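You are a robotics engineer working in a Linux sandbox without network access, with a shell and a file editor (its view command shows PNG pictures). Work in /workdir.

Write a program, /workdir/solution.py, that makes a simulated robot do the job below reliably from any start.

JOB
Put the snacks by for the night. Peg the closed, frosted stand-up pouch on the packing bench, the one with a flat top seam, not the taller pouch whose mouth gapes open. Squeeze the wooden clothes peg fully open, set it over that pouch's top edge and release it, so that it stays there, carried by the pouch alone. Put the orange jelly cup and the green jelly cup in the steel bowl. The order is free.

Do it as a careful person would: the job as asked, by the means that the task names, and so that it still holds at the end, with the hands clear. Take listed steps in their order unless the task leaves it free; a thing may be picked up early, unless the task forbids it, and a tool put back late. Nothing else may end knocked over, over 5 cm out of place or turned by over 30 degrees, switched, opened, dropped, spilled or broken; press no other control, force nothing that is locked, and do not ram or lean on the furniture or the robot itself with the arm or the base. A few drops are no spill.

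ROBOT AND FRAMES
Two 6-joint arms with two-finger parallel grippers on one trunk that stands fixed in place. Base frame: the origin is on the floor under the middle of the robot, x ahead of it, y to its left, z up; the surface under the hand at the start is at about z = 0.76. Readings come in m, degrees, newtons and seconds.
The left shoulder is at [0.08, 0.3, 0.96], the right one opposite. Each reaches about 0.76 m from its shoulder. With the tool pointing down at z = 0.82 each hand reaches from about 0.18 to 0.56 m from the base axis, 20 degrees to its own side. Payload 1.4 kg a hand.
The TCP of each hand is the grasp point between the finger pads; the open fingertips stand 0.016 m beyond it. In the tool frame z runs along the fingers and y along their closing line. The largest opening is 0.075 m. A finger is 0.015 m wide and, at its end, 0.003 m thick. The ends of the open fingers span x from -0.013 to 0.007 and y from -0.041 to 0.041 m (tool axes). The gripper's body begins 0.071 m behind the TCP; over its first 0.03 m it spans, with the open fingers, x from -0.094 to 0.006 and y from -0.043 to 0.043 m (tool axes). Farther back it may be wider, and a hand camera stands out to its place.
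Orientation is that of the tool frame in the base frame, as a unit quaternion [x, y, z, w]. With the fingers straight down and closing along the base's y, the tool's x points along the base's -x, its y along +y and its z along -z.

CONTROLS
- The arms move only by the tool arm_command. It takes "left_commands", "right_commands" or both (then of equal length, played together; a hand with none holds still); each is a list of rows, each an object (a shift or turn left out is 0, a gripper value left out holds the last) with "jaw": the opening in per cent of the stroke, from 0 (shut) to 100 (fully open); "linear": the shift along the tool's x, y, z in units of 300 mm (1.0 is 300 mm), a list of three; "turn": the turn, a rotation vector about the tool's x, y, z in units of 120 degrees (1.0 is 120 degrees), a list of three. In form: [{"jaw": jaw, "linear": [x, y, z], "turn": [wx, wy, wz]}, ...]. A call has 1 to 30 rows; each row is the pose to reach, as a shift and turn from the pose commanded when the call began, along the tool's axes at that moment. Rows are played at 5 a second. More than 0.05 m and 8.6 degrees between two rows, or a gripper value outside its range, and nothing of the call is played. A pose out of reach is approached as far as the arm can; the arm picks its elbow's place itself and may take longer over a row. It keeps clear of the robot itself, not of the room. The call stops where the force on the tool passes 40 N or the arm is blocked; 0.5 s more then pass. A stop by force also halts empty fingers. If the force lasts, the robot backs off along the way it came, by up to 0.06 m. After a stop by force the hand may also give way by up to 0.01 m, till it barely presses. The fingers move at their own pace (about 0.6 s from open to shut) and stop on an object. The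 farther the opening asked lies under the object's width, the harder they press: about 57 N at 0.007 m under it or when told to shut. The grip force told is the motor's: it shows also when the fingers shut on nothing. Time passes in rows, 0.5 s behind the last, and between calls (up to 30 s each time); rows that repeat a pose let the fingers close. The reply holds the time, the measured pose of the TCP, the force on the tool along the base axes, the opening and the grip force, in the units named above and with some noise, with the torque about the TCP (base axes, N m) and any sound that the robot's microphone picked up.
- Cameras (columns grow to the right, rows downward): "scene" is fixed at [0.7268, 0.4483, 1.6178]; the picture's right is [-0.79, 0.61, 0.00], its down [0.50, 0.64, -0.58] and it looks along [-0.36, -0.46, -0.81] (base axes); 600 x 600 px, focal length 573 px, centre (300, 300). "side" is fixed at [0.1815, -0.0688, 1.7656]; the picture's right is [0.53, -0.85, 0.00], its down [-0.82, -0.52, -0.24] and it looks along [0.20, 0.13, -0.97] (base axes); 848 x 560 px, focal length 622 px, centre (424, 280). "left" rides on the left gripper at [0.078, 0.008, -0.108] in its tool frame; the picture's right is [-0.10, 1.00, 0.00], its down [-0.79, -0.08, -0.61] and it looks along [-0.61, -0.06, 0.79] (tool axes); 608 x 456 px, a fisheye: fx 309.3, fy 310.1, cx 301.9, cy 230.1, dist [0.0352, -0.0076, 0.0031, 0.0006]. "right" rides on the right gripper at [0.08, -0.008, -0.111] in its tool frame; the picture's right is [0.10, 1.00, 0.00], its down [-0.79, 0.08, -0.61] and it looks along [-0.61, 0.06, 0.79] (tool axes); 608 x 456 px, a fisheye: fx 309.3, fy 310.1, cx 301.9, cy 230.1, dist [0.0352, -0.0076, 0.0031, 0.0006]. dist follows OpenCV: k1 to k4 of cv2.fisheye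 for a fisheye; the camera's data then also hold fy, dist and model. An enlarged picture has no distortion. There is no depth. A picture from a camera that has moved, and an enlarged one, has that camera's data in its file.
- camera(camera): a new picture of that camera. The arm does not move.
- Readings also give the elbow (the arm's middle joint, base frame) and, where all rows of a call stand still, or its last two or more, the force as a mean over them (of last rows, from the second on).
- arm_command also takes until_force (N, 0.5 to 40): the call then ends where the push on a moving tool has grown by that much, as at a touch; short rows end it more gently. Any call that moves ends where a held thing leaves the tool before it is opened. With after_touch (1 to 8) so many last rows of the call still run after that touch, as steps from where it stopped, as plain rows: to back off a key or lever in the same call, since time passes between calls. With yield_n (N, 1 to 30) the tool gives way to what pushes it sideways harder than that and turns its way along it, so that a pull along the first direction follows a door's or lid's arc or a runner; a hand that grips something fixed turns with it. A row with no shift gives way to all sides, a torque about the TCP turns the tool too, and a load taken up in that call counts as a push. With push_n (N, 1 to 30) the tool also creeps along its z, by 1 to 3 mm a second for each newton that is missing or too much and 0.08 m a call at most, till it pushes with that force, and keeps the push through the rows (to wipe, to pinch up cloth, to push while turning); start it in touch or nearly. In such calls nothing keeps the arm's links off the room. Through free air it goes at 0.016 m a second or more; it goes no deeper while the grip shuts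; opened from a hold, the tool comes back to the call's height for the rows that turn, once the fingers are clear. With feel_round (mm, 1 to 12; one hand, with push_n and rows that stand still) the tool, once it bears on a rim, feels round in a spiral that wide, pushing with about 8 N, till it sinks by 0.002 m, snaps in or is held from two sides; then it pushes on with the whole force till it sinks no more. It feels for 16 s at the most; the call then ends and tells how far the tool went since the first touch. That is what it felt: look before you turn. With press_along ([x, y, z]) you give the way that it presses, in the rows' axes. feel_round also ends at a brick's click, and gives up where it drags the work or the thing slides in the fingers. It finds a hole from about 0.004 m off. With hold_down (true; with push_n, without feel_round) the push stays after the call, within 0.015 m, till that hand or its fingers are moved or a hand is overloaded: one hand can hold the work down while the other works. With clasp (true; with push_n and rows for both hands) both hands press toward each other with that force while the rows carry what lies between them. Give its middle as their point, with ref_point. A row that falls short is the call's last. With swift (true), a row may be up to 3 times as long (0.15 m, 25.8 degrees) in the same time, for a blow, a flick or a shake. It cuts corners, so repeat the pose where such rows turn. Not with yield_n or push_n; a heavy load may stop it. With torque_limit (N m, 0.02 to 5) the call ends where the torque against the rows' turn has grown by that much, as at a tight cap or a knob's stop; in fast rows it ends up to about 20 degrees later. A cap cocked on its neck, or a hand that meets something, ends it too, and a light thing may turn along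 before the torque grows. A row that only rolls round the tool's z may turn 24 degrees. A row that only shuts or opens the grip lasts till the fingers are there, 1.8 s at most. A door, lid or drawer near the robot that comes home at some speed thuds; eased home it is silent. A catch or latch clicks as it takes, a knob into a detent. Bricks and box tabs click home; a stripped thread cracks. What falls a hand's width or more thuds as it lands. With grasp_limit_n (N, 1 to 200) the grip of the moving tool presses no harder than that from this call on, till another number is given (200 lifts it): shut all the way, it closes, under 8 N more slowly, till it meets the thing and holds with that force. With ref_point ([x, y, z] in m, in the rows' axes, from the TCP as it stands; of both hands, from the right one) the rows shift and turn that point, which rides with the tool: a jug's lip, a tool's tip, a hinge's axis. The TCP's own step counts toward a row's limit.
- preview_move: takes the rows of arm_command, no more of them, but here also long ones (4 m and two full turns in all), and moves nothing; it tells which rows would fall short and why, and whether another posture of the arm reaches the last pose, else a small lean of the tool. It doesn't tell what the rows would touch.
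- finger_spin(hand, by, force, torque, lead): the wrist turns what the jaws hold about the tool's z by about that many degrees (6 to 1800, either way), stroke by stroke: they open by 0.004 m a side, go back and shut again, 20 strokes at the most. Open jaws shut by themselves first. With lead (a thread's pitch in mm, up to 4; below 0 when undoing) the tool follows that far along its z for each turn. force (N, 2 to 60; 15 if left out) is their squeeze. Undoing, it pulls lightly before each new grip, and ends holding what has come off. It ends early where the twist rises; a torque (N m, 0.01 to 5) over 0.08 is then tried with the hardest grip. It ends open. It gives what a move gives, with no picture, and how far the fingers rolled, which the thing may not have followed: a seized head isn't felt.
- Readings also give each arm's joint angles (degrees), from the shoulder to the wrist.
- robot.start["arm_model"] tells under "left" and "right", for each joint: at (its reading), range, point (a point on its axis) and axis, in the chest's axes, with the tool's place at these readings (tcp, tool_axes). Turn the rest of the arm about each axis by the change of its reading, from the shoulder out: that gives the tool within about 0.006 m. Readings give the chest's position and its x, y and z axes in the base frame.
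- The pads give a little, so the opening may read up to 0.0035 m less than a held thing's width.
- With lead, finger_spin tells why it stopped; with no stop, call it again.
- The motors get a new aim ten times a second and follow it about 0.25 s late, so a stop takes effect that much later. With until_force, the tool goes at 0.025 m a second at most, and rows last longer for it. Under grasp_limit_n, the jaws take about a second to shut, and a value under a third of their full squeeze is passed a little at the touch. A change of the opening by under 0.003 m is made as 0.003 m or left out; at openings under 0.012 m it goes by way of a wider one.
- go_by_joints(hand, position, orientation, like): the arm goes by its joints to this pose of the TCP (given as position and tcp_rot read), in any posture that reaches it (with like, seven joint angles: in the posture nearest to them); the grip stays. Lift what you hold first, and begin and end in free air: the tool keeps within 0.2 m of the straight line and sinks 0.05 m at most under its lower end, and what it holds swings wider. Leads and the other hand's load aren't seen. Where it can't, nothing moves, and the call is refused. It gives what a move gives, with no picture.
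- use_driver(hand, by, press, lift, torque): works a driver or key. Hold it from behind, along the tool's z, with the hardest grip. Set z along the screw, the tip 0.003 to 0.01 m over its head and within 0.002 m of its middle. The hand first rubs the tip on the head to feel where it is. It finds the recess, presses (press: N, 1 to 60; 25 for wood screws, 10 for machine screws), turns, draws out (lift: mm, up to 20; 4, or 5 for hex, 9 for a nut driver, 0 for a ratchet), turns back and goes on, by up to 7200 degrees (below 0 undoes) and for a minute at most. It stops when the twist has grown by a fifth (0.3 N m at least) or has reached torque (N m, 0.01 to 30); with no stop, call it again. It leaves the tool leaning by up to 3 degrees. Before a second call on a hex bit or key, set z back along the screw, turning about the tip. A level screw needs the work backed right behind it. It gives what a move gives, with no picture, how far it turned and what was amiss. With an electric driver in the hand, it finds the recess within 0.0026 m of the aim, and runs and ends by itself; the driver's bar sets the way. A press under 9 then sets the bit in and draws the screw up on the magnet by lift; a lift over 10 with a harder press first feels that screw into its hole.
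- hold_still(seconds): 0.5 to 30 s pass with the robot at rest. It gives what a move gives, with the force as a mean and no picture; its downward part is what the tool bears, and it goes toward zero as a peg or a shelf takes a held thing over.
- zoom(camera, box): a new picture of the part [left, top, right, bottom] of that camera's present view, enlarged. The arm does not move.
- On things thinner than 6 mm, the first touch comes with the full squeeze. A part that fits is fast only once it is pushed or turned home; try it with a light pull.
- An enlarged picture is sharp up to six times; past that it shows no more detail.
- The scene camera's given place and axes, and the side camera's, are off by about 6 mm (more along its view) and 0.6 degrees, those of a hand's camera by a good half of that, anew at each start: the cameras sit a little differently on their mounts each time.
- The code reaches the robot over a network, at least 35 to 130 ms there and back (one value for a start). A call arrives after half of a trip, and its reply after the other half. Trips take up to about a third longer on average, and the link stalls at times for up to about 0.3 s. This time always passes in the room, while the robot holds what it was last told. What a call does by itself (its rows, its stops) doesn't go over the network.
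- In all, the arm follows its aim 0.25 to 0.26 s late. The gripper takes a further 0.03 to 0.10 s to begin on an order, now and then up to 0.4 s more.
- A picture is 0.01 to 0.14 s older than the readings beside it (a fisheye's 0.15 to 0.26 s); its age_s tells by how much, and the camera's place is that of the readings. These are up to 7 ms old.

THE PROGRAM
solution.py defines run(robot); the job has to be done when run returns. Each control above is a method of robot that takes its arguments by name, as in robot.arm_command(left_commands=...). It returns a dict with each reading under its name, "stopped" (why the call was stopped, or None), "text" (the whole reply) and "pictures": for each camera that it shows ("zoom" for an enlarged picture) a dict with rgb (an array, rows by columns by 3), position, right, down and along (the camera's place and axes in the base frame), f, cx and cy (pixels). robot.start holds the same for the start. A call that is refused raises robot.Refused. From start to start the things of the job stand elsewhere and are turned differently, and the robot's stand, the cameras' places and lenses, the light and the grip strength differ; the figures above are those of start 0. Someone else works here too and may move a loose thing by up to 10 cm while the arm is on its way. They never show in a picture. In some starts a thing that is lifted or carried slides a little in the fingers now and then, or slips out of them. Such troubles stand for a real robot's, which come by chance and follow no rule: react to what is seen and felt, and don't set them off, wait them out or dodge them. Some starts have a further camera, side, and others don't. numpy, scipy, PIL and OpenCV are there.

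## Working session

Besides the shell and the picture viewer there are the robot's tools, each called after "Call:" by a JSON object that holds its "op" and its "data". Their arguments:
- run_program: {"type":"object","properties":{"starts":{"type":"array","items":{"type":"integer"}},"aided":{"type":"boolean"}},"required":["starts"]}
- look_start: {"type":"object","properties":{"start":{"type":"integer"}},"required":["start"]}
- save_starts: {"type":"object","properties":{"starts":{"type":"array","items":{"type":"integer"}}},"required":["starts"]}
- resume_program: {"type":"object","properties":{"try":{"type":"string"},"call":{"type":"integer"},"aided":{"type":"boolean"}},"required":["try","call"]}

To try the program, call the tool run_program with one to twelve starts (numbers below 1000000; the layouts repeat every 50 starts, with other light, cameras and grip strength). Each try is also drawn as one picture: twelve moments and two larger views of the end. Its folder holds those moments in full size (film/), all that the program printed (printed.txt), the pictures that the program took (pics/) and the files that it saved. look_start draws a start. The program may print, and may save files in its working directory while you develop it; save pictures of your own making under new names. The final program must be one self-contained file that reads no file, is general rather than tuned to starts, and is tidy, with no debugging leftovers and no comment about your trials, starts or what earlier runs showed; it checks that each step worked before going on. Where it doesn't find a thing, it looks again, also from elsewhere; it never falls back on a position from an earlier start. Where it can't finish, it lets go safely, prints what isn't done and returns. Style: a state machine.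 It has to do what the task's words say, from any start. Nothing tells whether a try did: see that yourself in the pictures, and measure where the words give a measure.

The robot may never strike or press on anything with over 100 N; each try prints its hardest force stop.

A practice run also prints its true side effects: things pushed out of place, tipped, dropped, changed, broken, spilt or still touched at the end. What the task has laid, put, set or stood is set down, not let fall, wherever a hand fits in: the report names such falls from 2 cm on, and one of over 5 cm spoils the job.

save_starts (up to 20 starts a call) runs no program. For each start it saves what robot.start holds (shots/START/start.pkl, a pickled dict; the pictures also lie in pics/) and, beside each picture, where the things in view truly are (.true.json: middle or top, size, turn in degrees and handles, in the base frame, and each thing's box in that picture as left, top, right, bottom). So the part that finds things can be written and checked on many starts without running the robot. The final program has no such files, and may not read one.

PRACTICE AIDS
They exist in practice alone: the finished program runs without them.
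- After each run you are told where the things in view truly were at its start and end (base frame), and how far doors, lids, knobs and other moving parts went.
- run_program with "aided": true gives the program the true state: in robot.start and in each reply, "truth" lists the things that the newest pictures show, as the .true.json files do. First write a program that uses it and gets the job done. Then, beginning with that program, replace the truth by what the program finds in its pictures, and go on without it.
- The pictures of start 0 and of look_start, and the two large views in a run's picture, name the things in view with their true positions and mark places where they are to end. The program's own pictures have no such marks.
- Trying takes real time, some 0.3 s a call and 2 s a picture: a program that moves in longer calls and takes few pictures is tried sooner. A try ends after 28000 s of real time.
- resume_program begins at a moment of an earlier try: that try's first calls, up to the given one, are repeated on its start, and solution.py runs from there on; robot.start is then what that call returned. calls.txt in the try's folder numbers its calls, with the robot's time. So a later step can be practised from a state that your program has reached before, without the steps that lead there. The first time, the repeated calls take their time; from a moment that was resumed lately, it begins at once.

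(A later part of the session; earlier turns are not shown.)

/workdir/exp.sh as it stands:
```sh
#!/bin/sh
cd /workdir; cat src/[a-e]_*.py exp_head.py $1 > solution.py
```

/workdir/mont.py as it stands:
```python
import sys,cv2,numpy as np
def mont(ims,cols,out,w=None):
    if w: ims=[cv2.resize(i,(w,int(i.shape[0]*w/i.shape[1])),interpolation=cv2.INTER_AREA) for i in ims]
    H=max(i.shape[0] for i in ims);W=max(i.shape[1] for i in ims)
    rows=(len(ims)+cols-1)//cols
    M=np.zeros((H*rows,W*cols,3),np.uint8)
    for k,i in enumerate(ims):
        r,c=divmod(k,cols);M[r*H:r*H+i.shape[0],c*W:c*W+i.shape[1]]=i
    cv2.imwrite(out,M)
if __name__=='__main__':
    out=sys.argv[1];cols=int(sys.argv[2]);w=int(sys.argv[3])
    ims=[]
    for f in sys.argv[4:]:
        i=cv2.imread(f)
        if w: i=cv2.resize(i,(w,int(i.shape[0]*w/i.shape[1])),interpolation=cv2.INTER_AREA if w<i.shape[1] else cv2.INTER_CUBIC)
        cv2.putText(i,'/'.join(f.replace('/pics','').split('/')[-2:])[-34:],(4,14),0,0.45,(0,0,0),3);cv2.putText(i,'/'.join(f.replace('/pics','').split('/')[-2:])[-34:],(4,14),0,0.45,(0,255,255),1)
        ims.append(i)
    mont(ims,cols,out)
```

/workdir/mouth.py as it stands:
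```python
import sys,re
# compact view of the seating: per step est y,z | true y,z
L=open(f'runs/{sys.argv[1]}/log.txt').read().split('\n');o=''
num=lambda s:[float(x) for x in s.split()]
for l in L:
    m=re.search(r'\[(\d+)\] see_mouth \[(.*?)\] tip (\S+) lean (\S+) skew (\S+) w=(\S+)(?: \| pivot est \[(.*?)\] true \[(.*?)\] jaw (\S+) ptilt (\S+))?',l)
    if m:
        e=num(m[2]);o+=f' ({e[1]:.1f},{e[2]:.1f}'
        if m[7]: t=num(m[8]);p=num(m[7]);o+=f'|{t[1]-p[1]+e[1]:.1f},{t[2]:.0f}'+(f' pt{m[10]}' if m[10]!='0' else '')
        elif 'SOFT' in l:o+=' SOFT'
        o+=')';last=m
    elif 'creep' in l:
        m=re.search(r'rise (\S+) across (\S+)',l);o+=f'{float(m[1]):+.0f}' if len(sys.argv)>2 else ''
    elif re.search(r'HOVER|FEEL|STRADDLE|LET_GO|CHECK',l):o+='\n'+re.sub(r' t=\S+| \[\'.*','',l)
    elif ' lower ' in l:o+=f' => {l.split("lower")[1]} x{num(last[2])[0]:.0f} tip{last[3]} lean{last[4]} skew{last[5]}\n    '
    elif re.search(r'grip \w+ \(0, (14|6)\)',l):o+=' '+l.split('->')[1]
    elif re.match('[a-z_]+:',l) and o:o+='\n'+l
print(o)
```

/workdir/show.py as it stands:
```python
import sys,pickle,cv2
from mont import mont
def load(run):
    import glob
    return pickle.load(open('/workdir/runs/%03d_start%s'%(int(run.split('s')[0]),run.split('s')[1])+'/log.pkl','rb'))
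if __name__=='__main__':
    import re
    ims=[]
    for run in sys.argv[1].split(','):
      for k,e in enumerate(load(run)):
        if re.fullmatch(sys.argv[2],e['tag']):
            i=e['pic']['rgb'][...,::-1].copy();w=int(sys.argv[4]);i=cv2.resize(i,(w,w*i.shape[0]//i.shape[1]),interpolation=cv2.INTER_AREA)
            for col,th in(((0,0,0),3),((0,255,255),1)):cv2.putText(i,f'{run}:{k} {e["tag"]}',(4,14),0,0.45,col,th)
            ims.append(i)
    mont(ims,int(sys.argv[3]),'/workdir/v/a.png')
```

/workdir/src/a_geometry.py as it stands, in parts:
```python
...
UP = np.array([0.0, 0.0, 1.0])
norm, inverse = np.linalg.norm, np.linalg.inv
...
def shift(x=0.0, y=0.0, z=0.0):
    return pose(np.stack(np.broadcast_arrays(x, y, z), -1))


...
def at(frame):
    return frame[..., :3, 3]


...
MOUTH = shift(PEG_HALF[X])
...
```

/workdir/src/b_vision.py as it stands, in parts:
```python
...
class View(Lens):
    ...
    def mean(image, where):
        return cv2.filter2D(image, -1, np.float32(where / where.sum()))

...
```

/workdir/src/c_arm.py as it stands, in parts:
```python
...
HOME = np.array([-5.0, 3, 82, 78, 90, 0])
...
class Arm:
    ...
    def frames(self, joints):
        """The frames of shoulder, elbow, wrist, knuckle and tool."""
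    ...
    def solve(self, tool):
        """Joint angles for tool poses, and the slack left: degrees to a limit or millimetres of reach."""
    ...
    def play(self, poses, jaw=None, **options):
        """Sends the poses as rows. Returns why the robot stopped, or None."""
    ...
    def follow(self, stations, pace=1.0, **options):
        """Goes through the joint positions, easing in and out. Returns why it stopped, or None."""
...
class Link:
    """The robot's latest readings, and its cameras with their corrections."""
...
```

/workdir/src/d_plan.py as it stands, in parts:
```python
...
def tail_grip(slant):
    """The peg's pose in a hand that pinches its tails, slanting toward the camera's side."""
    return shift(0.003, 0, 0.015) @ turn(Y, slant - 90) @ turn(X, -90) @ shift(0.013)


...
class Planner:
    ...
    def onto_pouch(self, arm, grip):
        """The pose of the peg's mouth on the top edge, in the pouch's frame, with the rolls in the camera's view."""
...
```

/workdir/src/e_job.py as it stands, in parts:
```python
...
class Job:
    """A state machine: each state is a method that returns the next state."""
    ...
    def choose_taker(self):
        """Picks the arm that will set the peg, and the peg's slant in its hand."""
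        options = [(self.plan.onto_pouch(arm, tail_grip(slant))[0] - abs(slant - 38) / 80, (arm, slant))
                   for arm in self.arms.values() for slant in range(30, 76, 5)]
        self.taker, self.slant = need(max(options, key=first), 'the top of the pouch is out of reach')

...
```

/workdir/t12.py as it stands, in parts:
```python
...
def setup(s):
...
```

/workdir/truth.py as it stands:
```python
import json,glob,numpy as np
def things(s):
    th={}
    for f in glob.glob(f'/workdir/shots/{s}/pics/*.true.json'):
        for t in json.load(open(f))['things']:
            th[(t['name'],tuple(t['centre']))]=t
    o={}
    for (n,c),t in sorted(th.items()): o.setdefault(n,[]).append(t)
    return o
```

View /workdir/v/m.jpg

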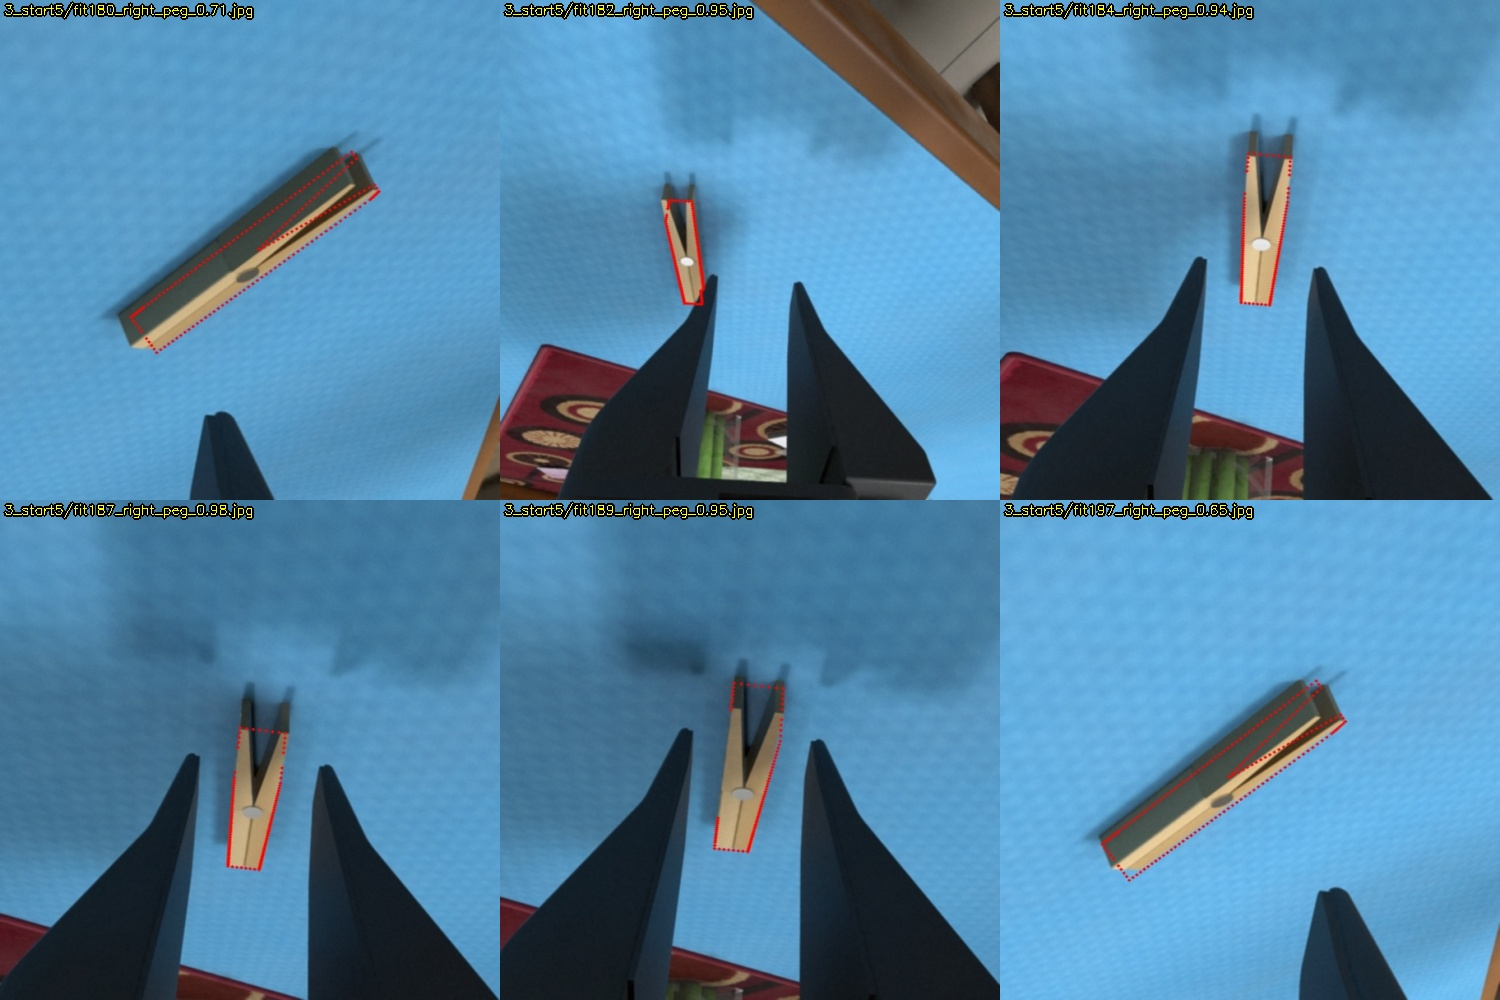

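```bash
cd /workdir && cat exp_head.py; for e in e14 e15 e16; do echo "== $e"; cat $e.py; done; for r in 054_start0 055_start0 056_start3; do echo "== $r"; wc runs/$r/printed.txt runs/$r/log.txt 2>/dev/null; done
```

```text
np.set_printoptions(precision=1, suppress=True, linewidth=200)
def T(o, name): return [t for t in o.get('truth', []) if t['name'].startswith(name)]
def tool_of(o, n): return pose(o[n+'_position'], Rotation.from_quat(o[n+'_tcp_rot']).as_matrix())
def rel(robot, o, n, d, k=1, **kw):
    R = tool_of(o, n)[:3, :3]; v = R.T @ np.array(d)
    return robot.arm_command(**{n+'_commands': [{'linear': list(v*(i+1)/k/0.3)} for i in range(k)]}, **kw)
class Fake:
    def __init__(s, r):
        s.r = r; s.Refused = r.Refused; s.start = dict(r.start); s.start['pictures'] = {}
        for c in ('side', 'scene', 'left', 'right'):
            try: s.start['pictures'][c] = r.camera(camera=c)['pictures'][c]
            except r.Refused: pass
    def __getattr__(s, k):
        f = getattr(s.r, k)
        def g(**kw):
            o = f(**kw)
            if o.get('truth') and o.get('pictures'): s.last = o
            if o.get('stopped'): print('STOP', o['stopped'])
            if 'heard' in o.get('text', ''): print('SOUND')
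            return o
        return g
import pickle
class Probe:
    def __init__(s, robot, run):
        s.robot = Fake(robot); s.job = Job(s.robot); s.L = s.job.link
        d = pickle.load(open(f'/workdir/runs/{run}/state.pkl', 'rb')); s.L.offsets, s.L.gains, s.pouch, s.grip = d['offsets'], d['gains'], d['pouch'], d['grip']
        s.arm = s.job.arms[d['arm']]; s.R = s.arm.tool[:3, :3]; s.P0 = s.pouch.copy()
    def see(s, tag=''):
        arm = s.arm
        view = s.L.look(arm.name, at(arm.tool @ s.grip @ shift(0.028)), 0.06)
        s.pouch, q = fit_pouch(view, match_pouch(view, s.P0, 0.012, [0]), (0.005, 0.005, 0.003, 0.15, 0.5, 1))
        peg, q2 = fit_peg(view, arm.tool @ s.grip, (0.001, 0.001, 0.001, 0.5, 2, 1), PEG_OPEN)
        s.peg = peg
        p = at(inverse(s.pouch) @ peg @ MOUTH) - [0, 0, SEAM_TOP]
        if tag: print(tag, p * 1000, f'{q:.2f} {q2:.2f}', arm.width, [np.round(np.array(t.get('pivot', t['centre'])) * 1000).astype(int).tolist() for t in T(s.robot.last, 'clothes peg jaw') + T(s.robot.last, 'green')], [t.get('tilt') for t in T(s.robot.last, 'green') + T(s.robot.last, 'clothes peg')[-1:]], [t.get('now') for t in T(s.robot.last, 'clothes peg jaw')], s.L.readings[arm.name + '_grasp_force'])
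        return p
    def go(s, goal, tol=(0.003, 0.0004, 0.0015), n=5, pace=0.3):
        for i in range(n):
            p = s.see(); miss = np.array(goal) - p
            if (abs(miss) < tol).all(): break
            s.move(miss, pace)
        return p

    def move(s, miss, pace=0.3):
        m = s.grip @ MOUTH
        goal = at(s.arm.tool @ m) + s.pouch[:3, :3] @ miss
        s.arm.line(pose(goal - s.R @ at(m), s.R), pace)

def tell(o, tag=''):
    j, p = T(o, 'clothes peg jaw'), [t for t in T(o, 'clothes peg') if t['name'] == 'clothes peg']
    if j and p: print(tag, o.get('time'), np.round(np.array(j[0]['pivot']) * 1000).astype(int), j[0]['now'], 'tilt', p[0]['tilt'], 'w', o.get('left_width'), np.round(np.array(j[0].get('axis', [0,0,0])), 2).tolist(), 'SOUND' if 'heard' in o.get('text', '') else '')
    else: print(tag, 'no truth')

def watch(robot, waits=(0.5, 0.5, 2, 5, 20), n=5):
    tell(robot.arm_command(left_commands=[{'jaw': 60, 'linear': [0, 0, -1e-4]}]))
    for i in range(n): tell(robot.preview_move(left_commands=[{'linear': [0, 0, -0.01]}]), 'p')
    robot.zoom(camera='left', box=[200, 150, 400, 350])
    for s in waits:
        o = robot.hold_still(seconds=s); tell(o)
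        j = T(o, 'clothes peg jaw')
        if not j or j[0]['pivot'][2] < 0.8: break
    robot.zoom(camera='left', box=[200, 150, 400, 350])
def seat(P, x0, y0, depth):
    arm = P.arm
    def step(dz, dy):
        arm.creep(P.grip @ MOUTH, dz, P.pouch[:3, Y], dy)
        return P.see()
    p = P.see()
    P.move([x0 - p[0], 0, 0.014 - p[2]]); p = P.see()
    for i in range(8):
        if p[2] < 0.002: break
        p = step(-0.003, y0 - p[1] if abs(p[1] - y0) > 0.0004 else 0)
    print('entry', p * 1000)
    for i in range(6):
        if p[2] < -depth + 0.0015: break
        p = step(max(-0.01, -depth - p[2]), 0); print(p * 1000, end=' ')
    P.see('seated')

def ease(robot, limits=(14, 6, 1, 1)):
    for f in limits:
        o = robot.arm_command(left_commands=[{'jaw': 0}] * 3, grasp_limit_n=f)
        tell(o, f'limit {f} F {o["left_grasp_force"]} pouch {[(t.get("tilt"), t.get("yaw")) for t in T(o, "green")]}')
        if T(o, "green")[0].get('tilt') is None: break
def enter(P, x0, y0, depth, skew):
    arm = P.arm
    def step(dz, dy):
        arm.creep(P.grip @ MOUTH, dz, P.pouch[:3, Y], dy)
        return P.see()
    P.R = turn(Z, skew)[:3, :3] @ P.R
    p = P.see()
    P.move([x0 - p[0], 0, 0.016 - p[2]]); p = P.see()
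    for i in range(9):
        if p[2] < 0.002: break
        p = step(-0.003, y0 - p[1] if abs(p[1] - y0) > 0.0004 else 0)
    print('entry', p * 1000, 'skew', np.degrees(np.arcsin((inverse(P.pouch) @ P.peg)[1, 1])))
    for i in range(6):
        if p[2] < -depth + 0.0008: break
        p = step(max(-0.003, -depth - p[2]), 0); print(p * 1000, end=' ')
    P.see('seated')

def cycle(robot, limits):
    for f in limits:
        o = robot.arm_command(left_commands=[{'jaw': 0}] * 3, grasp_limit_n=f)
    tell(o, f'limits {limits} F {o["left_grasp_force"]}')
    o = robot.arm_command(left_commands=[{'jaw': 26}] * 3)
    g = T(o, "green")[0]
    tell(o, f'   open {g.get("tilt"), g.get("yaw")}')
    if g.get('tilt') is None: return False
    o = robot.arm_command(left_commands=[{'jaw': 0}] * 3, grasp_limit_n=5)
    o = robot.arm_command(left_commands=[{'jaw': 0}] * 3, grasp_limit_n=28)
    g = T(o, "green")[0]
    tell(o, f'   regrip {g.get("tilt"), g.get("yaw")}')
    return g.get('tilt') is not None
== e14
def run(robot):
    P = Probe(robot, '030_start0'); arm = P.arm; arm.lead = PLAY * [0, 1, 1, -1, 0, 0]
    for i in range(3):
        arm.creep(P.grip @ MOUTH, -0.004, P.pouch[:3, Y], 0); P.see('down')
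    watch(robot, n=3)
== e15
def run(robot):
    robot.zoom(camera='left', box=[200, 150, 400, 350])
    def L(jaw, f, n=3):
        o = robot.arm_command(left_commands=[{'jaw': jaw / 0.75}] * n, **({'grasp_limit_n': f} if f else {}))
        if jaw < 20: print(f'{jaw if jaw else ""}/{f or ""}:{o["left_width"] * 1000:.1f},{o["left_grasp_force"]:.0f}', end=' ')
        return o
    def R(jaw, f=200):
        return robot.arm_command(right_commands=[{'jaw': jaw / 0.75}] * 3, grasp_limit_n=f)
    for k in range(12):
        first, then = [(28, ()), (12, (20, 28)), (12, (28,)), (200, (28,))][k % 4]
        L(0, first); o = R(25); print(f'[{o["left_width"] * 1000:.1f},{o["left_grasp_force"]:.0f}]', end=' ')
        for f in then: L(0, f)
        o = robot.hold_still(seconds=6); print(f'[{o["left_width"] * 1000:.1f},{o["left_grasp_force"]:.0f}]', end=' ')
        o = L(0, 14)
        if o['left_grasp_force'] > 20:
            for jaw, f in ((4, 14), (0, 14), (5, 6), (0, 6)):
                if L(jaw, f)['left_grasp_force'] < 19: break
        else: L(0, 6)
        R(0, 4); L(24, 200); R(0); print()
== e16
def run(robot):
    link = Link(robot); arm = link.arms['left']
    f = open('log.txt', 'w', buffering=1)
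    tool = shift(0.5, 0.11, 1.03) @ FINGERS_DOWN @ turn(Y, -38)
    arm.follow([HOME]); arm.follow([arm.solve(tool)[0]])
    M = shift(0.024, 0, 0.06); tip = lambda: at(arm.tool @ M)
    rad = np.array([0.44, -0.19, 0]); rad /= norm(rad); tan = np.cross(UP, rad)
    def nudge(d, share):
        aim = arm.solve(arm.command)[0]; ch = arm.solve(pose(d) @ arm.command)[0] - aim
        slack = np.where(abs(ch) > 0.03, np.sign(ch) * np.maximum(share * PLAY - np.sign(ch) * arm.lead, 0), 0)
        arm.play([arm.frames(aim + ch + slack)[-1]], until_force=35)
    for share in (0.0, 0.4, 0.8):
        for name, ax in (('tan', tan), ('rad', rad)):
            out = []
            for d in (-0.006, 0.0015, -0.003, 0.005):
                arm.play([shift(z=0.012) @ tool] * 2); arm.play([shift(z=0.006) @ tool, tool, tool])
                goal = tip() + d * ax; low = 0
                for k in range(14):
                    e = goal - tip(); a, z = e @ ax, e[2]; low = max(low, z)
                    if abs(a) < 0.0004 and abs(z) < 0.001: break
                    nudge(a * ax * (abs(a) > 0.0004) + z * UP * (abs(z) > 0.001), share)
                goal = tip() - 0.006 * UP; zs = []
                for j in range(10):
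                    e = goal - tip()
                    if abs(e[2]) < 0.0005: break
                    nudge(np.clip(e[2], -0.002, 0.002) * UP, share); zs.append(f'{(tip() - goal)[2] * 1000:.1f}')
                out.append(f'n{k} low{low * 1000:.1f} [{" ".join(zs)}] drift{(tip() - goal) @ ax * 1000:.1f}')
            print(share, name, ' | '.join(out), file=f)
== 054_start0
   0    0    0 runs/054_start0/printed.txt
  15  488 1838 runs/054_start0/log.txt
  15  488 1838 total
== 055_start0
   0    0    0 runs/055_start0/printed.txt
  36  388 1912 runs/055_start0/log.txt
  36  388 1912 total
== 056_start3
   0    0    0 runs/056_start3/printed.txt
   6  241 1212 runs/056_start3/log.txt
   6  241 1212 total
```

```bash
cd /workdir && cat runs/054_start0/log.txt; echo; cat runs/055_start0/log.txt; echo; cat runs/056_start3/log.txt; echo; python3 mouth.py 053_start14 1; python3 mouth.py 053_start2 1 | cut -c1-1500
```

```text
joints [ 28.4  20.3  71.1  59.5 104.4  24.3]
j2 d=-0.15 rows=1 1 0 13 -9 -2 -2 -1 -0 -16 -1 9 -20 1 -19 0 -12 | others [-0.1 -0.6 -0.8  0.4  0.1  0.1] xyz [0.5 0.3 8.5]
j2 d=0.1 rows=1 0 -16 3 2 -5 -13 -0 0 8 -1 -4 6 -2 35 1 5 -13 5 -2 3 3 6 54 11 10 -1 0 38 3 -1 | others [ 0.2  1.4  0.5 -0.3  0.2  0.3] xyz [  0.6  -1.9 -12.4]
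j2 d=0.05 rows=1 9 1 0 1 0 0 -6 10 71 5 0 0 9 -1 0 1 2 0 13 -5 | others [ 0.   1.1 -0.2 -0.1  0.1 -0.1] xyz [ 1.9 -1.1 -6.8]
j2 d=0.2 rows=1 5 47 2 45 7 -0 2 54 | others [-0.1  1.6  0.1  0.  -0.1 -0.1] xyz [  1.3   0.1 -12.7]
j2 d=0.1 rows=4 3 17 -12 -8 76 -2 0 3 7 42 -9 17 | others [-0.   1.4 -0.3  0.2 -0.   0.1] xyz [ 0.9 -0.5 -8.8]
j2 d=-0.1 rows=1 -0 -2 1 3 -1 0 -1 -1 1 -3 -4 0 4 -25 -2 -11 0 -15 0 -0 -40 2 -6 -16 1 -1 -28 1 -24 -0 | others [-0.1 -1.7 -0.2  0.  -0.1  0. ] xyz [-0.3  0.8 13.7]
j3 d=0.1 rows=1 0 23 20 25 10 4 2 7 4 -2 32 -8 -6 -3 17 14 0 26 1 0 | others [ 0.2 -0.6  1.6  0.2  0.1 -0. ] xyz [-6.4  2.3 -4.9]
j3 d=-0.1 rows=1 0 -18 13 -14 -4 -3 -9 5 -38 3 -15 -5 0 14 -4 -36 4 -49 3 -2 | others [-0.   0.1 -1.5  0.   0.1  0.1] xyz [ 4.7 -1.9  8. ]
j4 d=0.1 rows=1 3 2 -14 0 -3 41 -1 3 22 5 -2 22 -2 -14 56 6 | others [-0.  -0.1  0.3  1.2 -0.2 -0.1] xyz [-5.6  2.8 -3. ]
j4 d=-0.1 rows=1 0 5 -23 1 -15 0 -41 2 7 -5 -6 2 14 -71 3 9 | others [-0.1 -0.  -0.2 -1.2  0.1  0.1] xyz [ 5.4 -1.6  2.7]
j5 d=0.1 rows=1 0 0 17 0 0 -1 -1 35 10 6 2 -3 -1 0 65 0 | others [ 0.2 -0.  -0.  -0.2  1.3  0.2] xyz [1.6 1.6 1. ]
j5 d=-0.1 rows=1 0 0 -15 -1 0 1 -1 4 -2 -44 -11 -1 0 -37 1 4 | others [-0.1 -0.1  0.1 -0.1 -1.   0.1] xyz [-1.  -2.2 -0.3]
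j1 d=0.1 rows=1 6 11 0 0 19 1 12 18 4 16 5 21 -1 12 12 11 | others [ 1.5 -0.1  0.4 -0.5 -0.1 -0.2] xyz [ -4.6 -10.5  -0.9]
j1 d=-0.1 rows=1 0 -3 -10 -11 -11 2 -4 -8 -17 -3 -14 -10 -6 -8 -11 -13 | others [-1.3 -0.1  0.2 -0.  -0.1  0.1] xyz [ 3.7  8.8 -0.4]

still sd [0.1 0.2 0.1] 
   y [2.6 2.5 2.4 2.3 2.3 2.2 2.2 2.1 2.1 2. ] 
   z [0.1 0.2 0.2 0.2 0.3 0.3 0.3 0.4 0.4 0.5]
hold sd [0.1 0.1 0.1] 
   y [1.9 1.9 1.8 1.8 1.7 1.7] 
   z [0.6 0.6 0.6 0.7 0.7 0.7]
rows 1 up 0.02 sd [0.8 0.4 1.3] 
   y [ 0.6 -0.1  0.4  0.8  1.1  1.   0.5  1.1  1.  -0. ] 
   z [-2.  -2.6 -4.1 -4.3 -3.1 -1.  -1.2 -5.3 -4.2 -2.5]
rows 3 up 0.02 sd [0.2 0.4 0.9] 
   y [ 0.3  0.5  1.1 -0.2  0.6  0.5  0.6  0.3  0.6 -0.3] 
   z [-2.6 -4.7 -5.4 -2.5 -3.5 -4.3 -3.4 -3.8 -4.1 -2.8]
rows 8 up 0.02 sd [0.2 0.2 0.6] 
   y [ 0.1  0.2 -0.  -0.3 -0.1  0.4 -0.5  0.1 -0.1 -0. ] 
   z [-3.1 -3.8 -3.9 -3.2 -3.6 -3.2 -1.8 -3.8 -3.5 -3.4]
rows 20 up 0.02 sd [0.3 0.2 0.7] 
   y [-0.4  0.   0.3 -0.2  0.  -0.  -0.2 -0.  -0.1 -0.1] 
   z [-3.4 -2.7 -2.9 -1.8 -2.1 -3.9 -2.3 -3.8 -3.5 -3. ]
until 0.001 sd [0.4 0.3 3.8] 
   y [ 0.1  0.4 -0.2  0.5  0.2 -0.1 -0.4 -0.4 -0.3 -0.3 -0.1  0.2 -0.1 -0.2] 
   z [ -4.6  -5.8  -7.   -7.7  -9.1 -10.  -11.6 -11.7 -13.  -13.  -14.4 -15.7 -16.7 -16.7]
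until 0.002 sd [0.2 0.4 5. ] 
   y [ 1.   0.1 -0.1 -0.4 -0.3 -0.2 -0.1 -0. ] 
   z [ -5.1  -7.5  -9.6 -11.8 -13.8 -16.5 -18.5 -20.1]
swift sd [0.3 0.2 4. ] 
   y [ 0.4  0.4 -0.  -0.   0.6 -0.2  0.1  0.3  0.3 -0.2  0.3 -0.  -0.  -0.1] 
   z [ -5.1  -4.9  -5.6  -7.5  -7.   -9.   -9.4 -11.7 -11.7 -12.9 -14.3 -15.7 -15.7 -16.7]
kick 0.002 sd [0.4 0.3 3.5] 
   y [-0.5 -1.1 -0.3 -0.5  0.1 -0.2 -0.8 -0.   0.3  0.  -0.2 -0.1 -0.6 -0.1] 
   z [ -4.7  -4.6  -6.7  -6.8  -8.8  -9.2 -10.4 -11.2 -12.4 -12.3 -13.1 -13.5 -13.4 -16.9]
kick 0.004 sd [0.5 0.4 3.8] 
   y [ 0.1 -0.4 -0.4 -0.9  0.1  0.1 -0.5 -0.8 -0.3  0.2 -0.1  0.4 -0.  -0.7] 
   z [ -5.   -5.1  -5.9  -6.6  -8.9  -9.7  -9.6 -10.1 -12.3 -13.7 -13.7 -15.4 -15.8 -15.9]
yield sd [0.3 0.2 4.5] 
   y [-0.9 -0.9 -1.1 -1.3 -1.1 -0.8 -1.3 -1.  -0.7 -0.7 -1.1 -1.4 -1.1 -1.2] 
   z [  0.7  -1.1  -1.1  -3.6  -4.7  -6.2  -7.   -8.9 -10.2 -10.2 -11.4 -11.2 -12.3 -14.3]

0.0 tan n4 low0.0 [6.1 4.3 -0.3] drift0.0 | n3 low0.9 [4.7 0.4] drift-0.1 | n5 low0.9 [4.3 2.9 1.2 -1.0 -1.2 -1.2 -1.2 -0.0] drift-0.6 | n2 low0.7 [5.4 1.4 -1.0 -1.6 -0.1] drift-0.1
0.0 rad n2 low6.8 [6.2 5.4 2.6 -0.1] drift0.4 | n13 low6.2 [4.0 1.4 1.0 1.0 -1.1 -0.6 -0.5 -0.5 3.5 3.3] drift0.3 | n5 low2.4 [3.9 1.7 0.6 -3.8 -2.7 -2.0 1.0 1.1 -2.0 2.2] drift0.7 | n13 low4.2 [6.9 5.7 0.9 0.8 -2.9 -2.2 0.4] drift-1.7
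0.4 tan n3 low0.6 [4.8 3.5 0.7 -1.1 -1.0 -0.8 -0.8 0.9 1.2 0.4] drift0.6 | n4 low2.1 [4.3 3.1 -0.0] drift-0.4 | n2 low0.0 [6.4 4.1 3.0 -0.3] drift-0.7 | n6 low2.0 [3.5 0.3] drift0.0
0.4 rad n13 low5.9 [3.7 2.5 0.3] drift-0.4 | n5 low3.4 [5.7 1.2 -1.3 -1.8 -1.4 2.2 2.3 1.8 0.1] drift0.6 | n13 low3.4 [3.3 0.4] drift-1.2 | n4 low2.0 [3.0 2.6 -1.8 -3.5 -0.4] drift-0.6
0.8 tan n3 low0.2 [6.5 3.2 0.1] drift-0.3 | n13 low2.1 [6.4 6.4 4.1 3.3 0.1] drift-1.2 | n2 low2.0 [6.7 5.2 3.0 3.6 1.1 -1.1 -2.4 -1.2 0.4] drift-1.3 | n2 low0.3 [5.6 3.1 1.0 -0.1] drift-0.6
0.8 rad n1 low0.7 [3.9 2.2 -0.5] drift0.8 | n13 low5.3 [4.8 3.8 0.9 0.8 -1.0 -2.3 0.6 0.6 0.6 0.6] drift1.1 | n4 low0.9 [7.6 5.2 2.0 1.1 -0.8 -3.0 -2.9 0.1] drift1.8 | n13 low3.6 [8.5 6.1 4.9 1.7 0.8 -0.8 -1.0 -1.0 -1.1 -0.6] drift-0.1


[210] HOVER (3.0,37.4|2.9,37) (4.4,22.3|4.2,22) (6.7,13.9|6.7,13)
[221] FEEL_EDGE (6.7,13.7|6.7,13)-4 (6.0,13.1|5.7,13)-4 (5.6,7.7|5.7,7)-2 (6.2,4.7|6.7,4)-1 (6.4,4.3|6.7,4)-1 (7.0,1.8|6.8,2)-1 (6.3,2.3|6.7,2)-1 (6.7,0.7|6.7,-0)-1 (6.8,0.7|6.6,-0)-1 (5.8,0.5|5.6,-0)-1 (6.0,0.1|5.6,-0) =>  [ 5. -5.] -> 0.1 True x44 tip-4.1 lean-0.6 skew0.4
    
[242] STRADDLE (5.8,0.3|5.7,-0)+4 (4.3,6.8|4.4,6)-3 (3.0,2.2|3.2,2)+0 (1.3,2.7|1.0,2)-1 (0.1,2.6|0.2,3)+0 (1.0,2.3|0.9,2)-1 (-0.0,3.0|0.1,3)+0 (1.3,0.6|1.1,-0)-1 (0.0,1.1|0.1,-0)+0 (1.4,-0.6|2.1,-1)-1 (1.6,-0.1|1.1,-1)-1 (1.7,-0.2|1.1,-1)-1 (1.8,-0.1|1.2,-1) =>  [ 0.  -2.9] -> -0.1 True x42 tip-5.0 lean-0.8 skew0.7
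     (1.8,0.0|1.1,-1)+4 (2.5,-3.2|2.3,-3)+4 (3.0,-0.3|2.3,-1)+4 (1.8,7.1|1.1,6)-3 (1.9,11.0|2.3,11)-4 (3.2,5.4|3.3,5)-2 (3.8,-2.8|3.4,-3) =>  [ 1.5 -2.9] -> -2.8 False x42 tip-4.7 lean-0.7 skew0.6
    
[280] LET_GO  0.0097 F=18.1  0.0101 F=7.3
[285] CHECK_PEG

[308] HOVER (-10.5,36.1|-10.1,42) (7.6,10.2|7.5,12) (5.0,13.3|5.1,15)
[317] FEEL_EDGE (4.9,13.0|5.0,15)-4 (7.7,11.3|7.4,13)-3 (5.2,5.6|4.5,7)+0 (5.8,6.4|6.1,7)-1 (7.1,5.6|6.5,7)+0 (4.6,4.2|4.6,5)+0 (5.8,4.7|5.2,6)-1 (5.8,4.3|6.0,6)-1 (6.3,4.4|6.4,6)-1 (6.1,2.7|6.0,4)-1 (6.5,3.4|6.4,4)-1 (6.7,1.5|6.3,3)-1 (7.0,0.5|6.4,2)-1 (7.0,-1.2|6.3,-0)-1 (7.0,-1.0|6.4,-0)-1 (8.2,-1.5|7.8,-0)-1 (8.3,-1.4|7.7,-0) =>  [ 5. -5.] -> -1.4 True x13 tip0.6 lean-0.8 skew-0.0
    
[350] STRADDLE (8.4,-1.0|7.8,-0)+4 (6.5,-1.8|5.7,-0)+4 (6.1,1.8|5.5,3)+0 (2.0,1.7|1.3,3)+0 (2.0,1.5|1.3,3)+0 (2.0,1.4|0.2,3)+0 (1.9,0.9|0.2,3)+0 (1.8,1.5|0.3,3)+0 (-1.1,1.2|-2.5,3)+0 (0.2,1.3|-1.2,3)+0 (1.2,1.6|0.3,3)-1 (1.2,1.5|0.3,3)-1 (1.4,-0.5|0.3,1)-1 (0.8,-0.8|-0.7,1)-1 (0.9,-1.1|-0.4,-0)-1 (1.1,-1.8|-0.2,-0)-1 (0.8,-1.3|-0.5,-0)-1 (0.8,-1.6|-0.5,-0)-1 (0.5,-1.5|-0.5,-0) =>  [ 0.  -4.4] -> -1.5 True x15 tip-0.9 lean-0.4 skew0.1
     (0.5,-1.7|-0.5,-0)+4 (-0.4,-1.6|-1.1,-0)+4 (-0.8,1.3|-2.1,3)+0 (3.3,2.5|2.2,4)+0 (3.0,2.4|2.1,4)-2 (2.2,0.7|2.0,2)-1 (2.2,-1.7|0.8,-0)-1 (2.2,-2.6|0.7,-1)-1 (2.3,-2.7|1.6,-1)-1 (2.7,-3.7|1.9,-3)-1 (2.8,-4.2|1.8,-3) =>  [ 1.5 -4.4] -> -4.2 False x14 tip-1.2 lean-0.5 skew0.0
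    
[408] LET_GO  0.0049 F=17.0  0.0055 F=8.1
[413] CHECK_PEG
check_peg: the peg has not stayed on the pouch
choose: the peg is not to be found
choose: the peg is not to be found
choose: the peg is not to be found
choose: the peg is not to be found
```

```bash
cd /workdir && cat t17.py; cat lab.py | head -60; ls shots | tr '\n' ' '
```

```text
from t12 import *
class R: Refused = KeyError
for s in range(20):
    L, P = setup(s); t0 = time.time()
    J = Job.__new__(Job); J.plan, J.places, J.arms = P, P.places, L.arms
    o = f'{s:2}'
    for c in CUPS:
        J.task = c; a, t = J.choose_grasp(); g = inverse(t) @ P.places[c]; a.held = Held(c, g); del P.places[c]
        m, w = P.into_bowl(a, g); o += f' {c[0]}:{a.name[0]} {m:.1f}'
        if a is not J.bowl_arm() and m < -2.5:
            m, t = P.onto_bench(a, lambda p: J.direct_grasp(p)[1]); P.places[c] = settle(c, t @ g); a.held = None
            a, t = J.choose_grasp(); g = inverse(t) @ P.places[c]; a.held = Held(c, g); del P.places[c]
            m, w = P.into_bowl(a, g); o += f' relay>{a.name[0]} {m:.1f}'
        a.held = None
        if w is not None:
            cp = w[0] @ g; o += f'(h{(at(cp @ shift(z=.008))[Z] - .771) * 1000:.0f} t{np.degrees(np.arccos(cp[2, 2])):.0f})'; P.places[c] = settle(c, cp)
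    J.task = 'peg'; J.choose_taker(); o += f' | {J.taker.name[0]}{J.slant}'; p0 = P.places['peg']
    for roll in (0, 90):
        P.places['peg'] = settle('peg', p0 @ turn(X, roll))
        for k in range(3):
            a, t = J.choose_grasp(); g = inverse(t) @ P.places['peg']; a.held = Held('peg', g); del P.places['peg']
            if a is not J.taker and leans_off(g):
                try: p = P.meeting(a, J.taker, tail_grip(J.slant))[1]; o += f' meet z{at(p)[2]:.2f}'
                except Setback: o += ' NO MEET'
                a.held = None; break
            m, t = P.onto_bench(a, lambda p: J.direct_grasp(p)[1]); P.places['peg'] = settle('peg', t @ g); a.held = None; o += f' relay({a.name[0]})'
        o += ' |'
    print(o, round(time.time() - t0, 1))
import pickle,time,sys,json,glob,os
for f in sorted(glob.glob('/workdir/src/[a-y]_*.py')): exec(compile(open(f).read(),f,'exec'))
from truth import things
from show import load
from mont import mont
np.set_printoptions(precision=3,suppress=True,linewidth=200)
def start(s): return pickle.load(open(f'/workdir/shots/{s}/start.pkl','rb'))
def bgr(v): return np.ascontiguousarray((v.rgb[...,::-1]*255).astype(np.uint8))
def dots(im,v,P,col=(0,0,255),r=1):
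    for u in v.project(P): cv2.circle(im,np.int32(np.round(u*8)),r*8,col,-1,cv2.LINE_AA,3)
    return im
def label(im,t,y=14):
    for col,th in(((0,0,0),3),((0,255,255),1)):cv2.putText(im,t,(4,y),0,0.5,col,th)
    return im
def crop(im,v,p,rad,size=300):
    u=v.project(p);r=rad*v.scale(p);return cv2.warpAffine(im,np.array([[size/2/r,0,size/2-u[0]*size/2/r],[0,size/2/r,size/2-u[1]*size/2/r]]),(size,size),flags=cv2.INTER_AREA)
0 1 10 11 12 13 14 15 16 17 18 19 2 3 4 5 6 7 8 9 
```

```bash
cd /workdir && cat t12.py | head -30; cat > t25.py <<'EOF'
from t12 import *
np.set_printoptions(precision=1, suppress=True)
for s in range(20):
    L, P = setup(s)
    J = Job.__new__(Job); J.plan, J.places, J.arms = P, P.places, L.arms
    J.task = 'peg'; J.choose_taker(); a = J.taker; g = tail_grip(J.slant)
    m, seat = P.onto_pouch(a, g); tool = P.places['pouch'] @ seat @ inverse(g @ MOUTH)
    q, sl = a.solve(tool); up = a.solve(shift(z=0.02) @ tool)[0] - q
    spots = at(a.frames(q + np.r_[np.zeros((1, 6)), 0.1 * np.eye(6)])[-1] @ g @ MOUTH); Jm = (spots[1:] - spots[0]).T * 1e4
    Jl = P.places['pouch'][:3, :3].T @ Jm
    f = np.linalg.solve(Jm[:, [0, 2, 3]], [0, 0, 20])
    print(f'{s:2} {a.name[0]}{J.slant} m{m:.1f} x{at(seat)[0]*1000:.0f} q', q, 'up', up, '34', f[1:], 'across', Jl[1], 'z', Jl[2])
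EOF
python3 t25.py
```

```text
from lab import *
def setup(s):
    class R: pass
    R.start=start(s);L=Link(R);P=Planner(L.arms);T=things(s);cups=sorted(T['jelly cup'],key=lambda t:t['centre'][1])
    tf=lambda t,z:shift(*t['centre'][:2],z)@turn(Z,t['yaw'])
    P.places=dict(green=tf(cups[0],BENCH),orange=tf(cups[1],BENCH),peg=tf(T['clothes peg'][0],BENCH+.006),pouch=tf(T['green wafer roll pouch'][0],BENCH+ROLLS_HEIGHT),bowl=tf(T['steel mixing bowl'][0],.85),sealer=shift(*T['heat sealer'][0]['centre'][:2],.8))
    P.map_bench(View(R.start['pictures']['scene'],L.gains['scene']))
    L.readings=dict(L.readings)
    for n,a in L.arms.items():
        t=a.frames(HOME)[-1];L.readings[n+'_position']=at(t);L.readings[n+'_tcp_rot']=Rotation.from_matrix(t[:3,:3]).as_quat()
    return L,P
if __name__=='__main__':
  for s in range(20):
    L,P=setup(s);t0=time.time();o=f'{s:2} '
    for c in CUPS:
        o+=c[0]+':'
        for a in L.arms.values():
            m,t=P.grasp(a,c);o+=f'{m:5.1f}'
            if np.isfinite(m):
                g=inverse(t)@P.places[c];a.held=Held(c,g);m2,w=P.into_bowl(a,g);a.held=None
                o+=f'/{m2:4.1f}'
                if np.isfinite(m2): cp=w[0]@g;o+=f'(h{(at(cp@shift(z=.008))[Z]-.771)*1000:.0f} t{np.degrees(np.arccos(cp[2,2])):.0f})'
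    for c in CUPS: del P.places[c]
    o+=' | peg'+''.join(f'{P.grasp(a,"peg")[0]:5.1f}' for a in L.arms.values())+' |'

    print(o,round(time.time()-t0,1))
 0 l30 m-0.2 x-15 q [ 27.8  20.9  81.2  50.5 102.6  22.7] up [ 0.   0.3 -5.   4.7  0.   0. ] 34 [-4.5  4.4] across [-7.2  0.3  2.2  2.2  3.6 -1.2] z [ 0.  -7.4 -5.8 -1.4  0.3  0. ]
 1 l40 m-0.4 x-35 q [  7.7  30.5  69.7  53.2  59.  -45.8] up [ 0.   0.6 -5.4  4.9  0.   0. ] 34 [-4.5  4.2] across [-6.  -0.6 -3.8 -4.   2.7 -1.4] z [ 0.  -8.2 -5.8 -1.4 -1.   0. ]
 2 l30 m-0.2 x15 q [ 26.5  20.6  80.8  56.9 111.3  42.4] up [ 0.   0.4 -5.1  4.7  0.   0. ] 34 [-4.5  4.4] across [ 5.6 -0.5 -3.7 -3.8 -2.9  1.2] z [ 0.  -7.1 -5.5 -1.1  0.6  0. ]
 3 l40 m-0.4 x-35 q [ 28.3  34.1  65.   47.9 114.   32.1] up [ 0.   0.7 -5.7  5.   0.   0. ] 34 [-4.4  4.1] across [-7.6  0.5  2.9  3.1  3.2 -1.4] z [ 0.  -8.8 -6.2 -1.8  0.7  0. ]
 4 r40 m-0.4 x35 q [34.2 35.3 64.3 40.6 85.7 -5.2] up [ 0.   0.7 -5.7  5.   0.   0. ] 34 [-4.4  4.1] across [-9.6 -0.1 -0.5 -0.6  3.8 -1.4] z [ 0.  -9.3 -6.6 -2.2 -0.1  0. ]
 5 l40 m-0.6 x45 q [ 15.8  40.6  54.7  49.3  70.  -25.8] up [ 0.   1.4 -7.   5.6  0.   0. ] 34 [-4.3  3.8] across [ 8.6  0.4  2.2  2.6 -3.4  1.4] z [ 0.  -9.3 -6.3 -1.9 -0.6  0. ]
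 6 l40 m-0.6 x-45 q [ 19.6  39.5  56.7  47.9  71.  -24.2] up [ 0.   1.2 -6.7  5.5  0.   0. ] 34 [-4.3  3.8] across [-8.7 -0.4 -2.2 -2.5  3.5 -1.4] z [ 0.  -9.3 -6.3 -2.  -0.6  0. ]
 7 r40 m-0.4 x-35 q [ 39.1  38.6  58.5  45.4  74.9 -18.7] up [ 0.   1.1 -6.4  5.3  0.   0. ] 34 [-4.4  3.9] across [ 9.1  0.3  1.7  2.  -3.6  1.4] z [ 0.  -9.3 -6.4 -2.1 -0.4  0. ]
 8 l40 m-0.4 x35 q [ 18.5  36.1  62.   48.   67.5 -29.6] up [ 0.   0.9 -6.   5.1  0.   0. ] 34 [-4.4  4. ] across [ 8.   0.4  2.6  2.9 -3.3  1.4] z [ 0.  -8.9 -6.2 -1.8 -0.7  0. ]
 9 l30 m-0.2 x-15 q [ 24.9  17.1  86.4  48.2  79.7 -18.4] up [ 0.   0.2 -4.8  4.6  0.   0. ] 34 [-4.5  4.5] across [-7.1 -0.3 -1.8 -1.8  3.7 -1.2] z [ 0.  -7.2 -5.8 -1.4 -0.3  0. ]
10 l35 m-0.3 x-25 q [ 37.   28.6  70.8  55.4 115.2  42.3] up [ 0.   0.6 -5.5  4.9  0.   0. ] 34 [-4.5  4.2] across [-6.2  0.5  3.5  3.8  2.9 -1.3] z [ 0.  -7.9 -5.7 -1.3  0.8  0. ]
11 l30 m-0.2 x-15 q [20.3 31.  66.6 53.  96.6 11.6] up [ 0.   0.9 -5.9  5.1  0.   0. ] 34 [-4.4  4. ] across [-8.4  0.2  1.1  1.2  3.8 -1.2] z [ 0.  -8.2 -5.9 -1.5  0.2  0. ]
12 l40 m-0.4 x-35 q [ 36.7  24.2  78.5  55.  124.1  53.8] up [ 0.   0.3 -5.   4.7  0.   0. ] 34 [-4.5  4.5] across [-4.9  0.6  4.3  4.4  2.3 -1.4] z [ 0.  -7.5 -5.6 -1.2  1.1  0. ]
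13 l30 m-0.2 x-15 q [24.1 36.9 57.5 55.7 88.1 -3.4] up [ 0.   1.4 -7.   5.6  0.   0. ] 34 [-4.4  3.8] across [-9.  -0.  -0.3 -0.3  3.9 -1.2] z [ 0.  -8.6 -5.9 -1.5 -0.   0. ]
14 l50 m-1.6 x45 q [ 11.5  41.6  57.1  46.4  50.9 -52.5] up [ 0.   0.9 -6.1  5.2  0.   0. ] 34 [-4.4  4. ] across [ 6.   0.6  3.7  4.  -2.4  1.5] z [ 0.  -9.5 -6.5 -2.1 -1.2 -0.2]
15 l55 m-2.3 x45 q [  6.8  43.7  54.8  53.7  40.  -65.2] up [ 0.   1.  -6.3  5.3  0.   0. ] 34 [-4.4  4. ] across [ 4.4  0.7  3.9  4.3 -1.8  1.5] z [ 0.  -9.2 -6.  -1.6 -1.7 -0.2]
16 l45 m-0.6 x-45 q [ -1.2  30.3  71.   57.4  49.3 -59.2] up [ 0.   0.4 -5.2  4.8  0.   0. ] 34 [-4.5  4.3] across [-4.6 -0.7 -4.3 -4.5  1.9 -1.4] z [ 0.  -7.8 -5.5 -1.1 -1.4  0. ]
17 r50 m-0.8 x-45 q [ 28.   39.3  62.7  32.8  66.1 -21.9] up [ 0.   0.4 -5.3  4.9  0.   0. ] 34 [-4.5  4.3] across [ 9.2  0.4  2.3  2.3 -3.4  1.5] z [ 0.  -9.8 -6.9 -2.5 -0.7  0. ]
18 r45 m-0.6 x-45 q [ 28.4  41.6  55.   47.1  61.4 -33. ] up [ 0.   1.2 -6.7  5.5  0.   0. ] 34 [-4.3  3.8] across [ 7.9  0.5  2.8  3.2 -3.2  1.4] z [ 0.  -9.4 -6.3 -2.  -0.9  0. ]
19 l40 m-2.1 x35 q [  7.1  38.   57.2  66.5  53.  -73.7] up [ 0.   1.3 -6.8  5.5  0.   0. ] 34 [-4.4  3.9] across [ 3.2  0.7  4.2  4.9 -1.3  1.4] z [ 0.  -8.4 -5.6 -1.2 -1.2 -0.2]
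```

```bash
cd /workdir && cat > e17.py <<'EOF'
def run(robot):
    link = Link(robot); arm = link.arms['left']
    f = open('log.txt', 'w', buffering=1)
    M = tail_grip(40) @ MOUTH; tip = lambda: at(arm.tool @ M)
    F = [0, 2, 3]
    def stroke(change, h, n, ease, swing, **kw):
        aim = arm.solve(arm.command)[0]
        spots = at(arm.frames(aim + np.r_[np.zeros((1, 6)), 0.1 * np.eye(6)[F]])[-1] @ M)
        turns = np.eye(6)[F].T @ inverse((spots[1:] - spots[0]).T / 0.1)
        goal, up, sw = aim + turns @ change, turns @ UP, swing * np.eye(6)[0]
        s = np.arange(1, n + 1) / n
        s = np.sin(s * np.pi / 2) if ease else s
        path = [aim + h / 2 * up, aim + h * up, goal + h * up + sw, goal + h * up + sw, goal + h * up, *[goal + h * (1 - k) * up for k in s]]
        arm.play(arm.frames(np.array(path))[-1], **kw)
    rng = np.random.default_rng(0)
    arm.follow([HOME])
    for q in ([27.8, 14, 75, 55, 102.6, 22.7], [15.8, 32, 50, 58, 70, -25.8]):
        arm.follow([np.array(q)]); print('at', tip() * 1000, file=f)
        rad = (tip() - [0.06, 0.3, 0]) * [1, 1, 0]; rad /= norm(rad); A = np.array([rad, np.cross(UP, rad), UP])
        for h, n, ease, swing in ((0.02, 8, 0, 1), (0.02, 3, 0, 1), (0.012, 10, 0, 1), (0.02, 8, 1, 1), (0.02, 8, 0, 0)):
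            total, out = np.zeros(3), []
            for k in range(11):
                want = rng.uniform(-0.002, 0.002, 3) * (k < 10)
                stroke(want - total, h, n, ease, swing); total = want
                out.append(A @ (tip() - total) * 1000)
            out = np.array(out); out -= out[1:].mean(0)
            print(h, n, ease, swing, 'sd', out[1:].std(0).round(2).tolist(), 'first', out[0], '\n   z', out[1:, 2], file=f)
EOF
./exp.sh e17.py
```

```text
(no output)
```

Call:
{"op": "run_program", "data": {"starts": [0], "aided": true}}

```text
start 0: the program ran to its end; ended at 347 s after 113 calls; force stops 0; side effects: none; picture: runs/057_start0/film.png
truly, at the start (base frame, m): clothes peg jaw middle [0.34, 0.041, 0.769], turned to -0.0 degrees (shut 0.0, open 12.0); clothes peg middle [0.34, 0.036, 0.763], turned 86.0 degrees; green wafer roll pouch middle [0.479, 0.111, 0.84], turned -2.0 degrees; jelly cup middle [0.464, 0.33, 0.771], turned -63.0 degrees; steel mixing bowl middle [0.628, -0.046, 0.805], turned 6.0 degrees; jelly cup middle [0.389, -0.115, 0.771], turned -42.0 degrees; sealer timer dial middle [0.561, -0.365, 0.791], turned to 0.0 degrees (shut 0.0, open 240.0); memo pad middle [0.579, 0.33, 0.764], turned -110.0 degrees; clear wrapper middle [0.621, 0.361, 0.76], its own corners [[0.588, 0.399, 0.76], [0.58, 0.33, 0.76], [0.655, 0.322, 0.76], [0.662, 0.391, 0.76]], 100% lying open; sealer arm middle [0.713, -0.37, 0.902], turned to -0.0 degrees (shut 0.0, open 20.0); heat sealer middle [0.73, -0.37, 0.809], turned -90.0 degrees; tea carton flap middle [0.727, 0.212, 0.768], turned to 52.0 degrees (shut 0.0, open 88.0); foil tea packet middle [0.795, 0.217, 0.77], turned 94.0 degrees; tea carton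 middle [0.793, 0.217, 0.772], turned 94.0 degrees
truly, at the end (base frame, m): clothes peg jaw middle [0.34, 0.041, 0.769], turned to -0.0 degrees (shut 0.0, open 12.0); clothes peg middle [0.34, 0.036, 0.763], turned 86.0 degrees; green wafer roll pouch middle [0.479, 0.111, 0.84], turned -2.0 degrees; jelly cup middle [0.464, 0.33, 0.771], turned -63.0 degrees; steel mixing bowl middle [0.628, -0.046, 0.805], turned 6.0 degrees; jelly cup middle [0.389, -0.115, 0.771], turned -42.0 degrees; sealer timer dial middle [0.561, -0.365, 0.791], turned to 0.0 degrees (shut 0.0, open 240.0); sealer arm middle [0.713, -0.37, 0.902], turned to -0.0 degrees (shut 0.0, open 20.0); heat sealer middle [0.73, -0.37, 0.809], turned -90.0 degrees; tea carton flap middle [0.727, 0.212, 0.768], turned to 52.0 degrees (shut 0.0, open 88.0); memo pad middle [0.579, 0.33, 0.764], turned -110.0 degrees; clear wrapper middle [0.621, 0.361, 0.76], its own corners [[0.588, 0.399, 0.76], [0.58, 0.33, 0.76], [0.655, 0.322, 0.76], [0.662, 0.391, 0.76]], 100% lying open; tea carton middle [0.793, 0.217, 0.772], turned 94.0 degrees; foil tea packet middle [0.795, 0.217, 0.77], turned 94.0 degrees
truly, parts that move: clothes peg jaw turns from 0 (shut) to 12 (open) degrees: -0 at the start, -0 to -0 on the way, -0 at the end; sealer timer dial turns from 0 (shut) to 240 (open) degrees: 0 at the start, 0 to 0 on the way, 0 at the end; sealer arm turns from 0 (shut) to 20 (open) degrees: -0 at the start, -0 to -0 on the way, -0 at the end; tea carton flap turns from 0 (shut) to 88 (open) degrees: 52 at the start, 52 to 52 on the way, 52 at the end
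```

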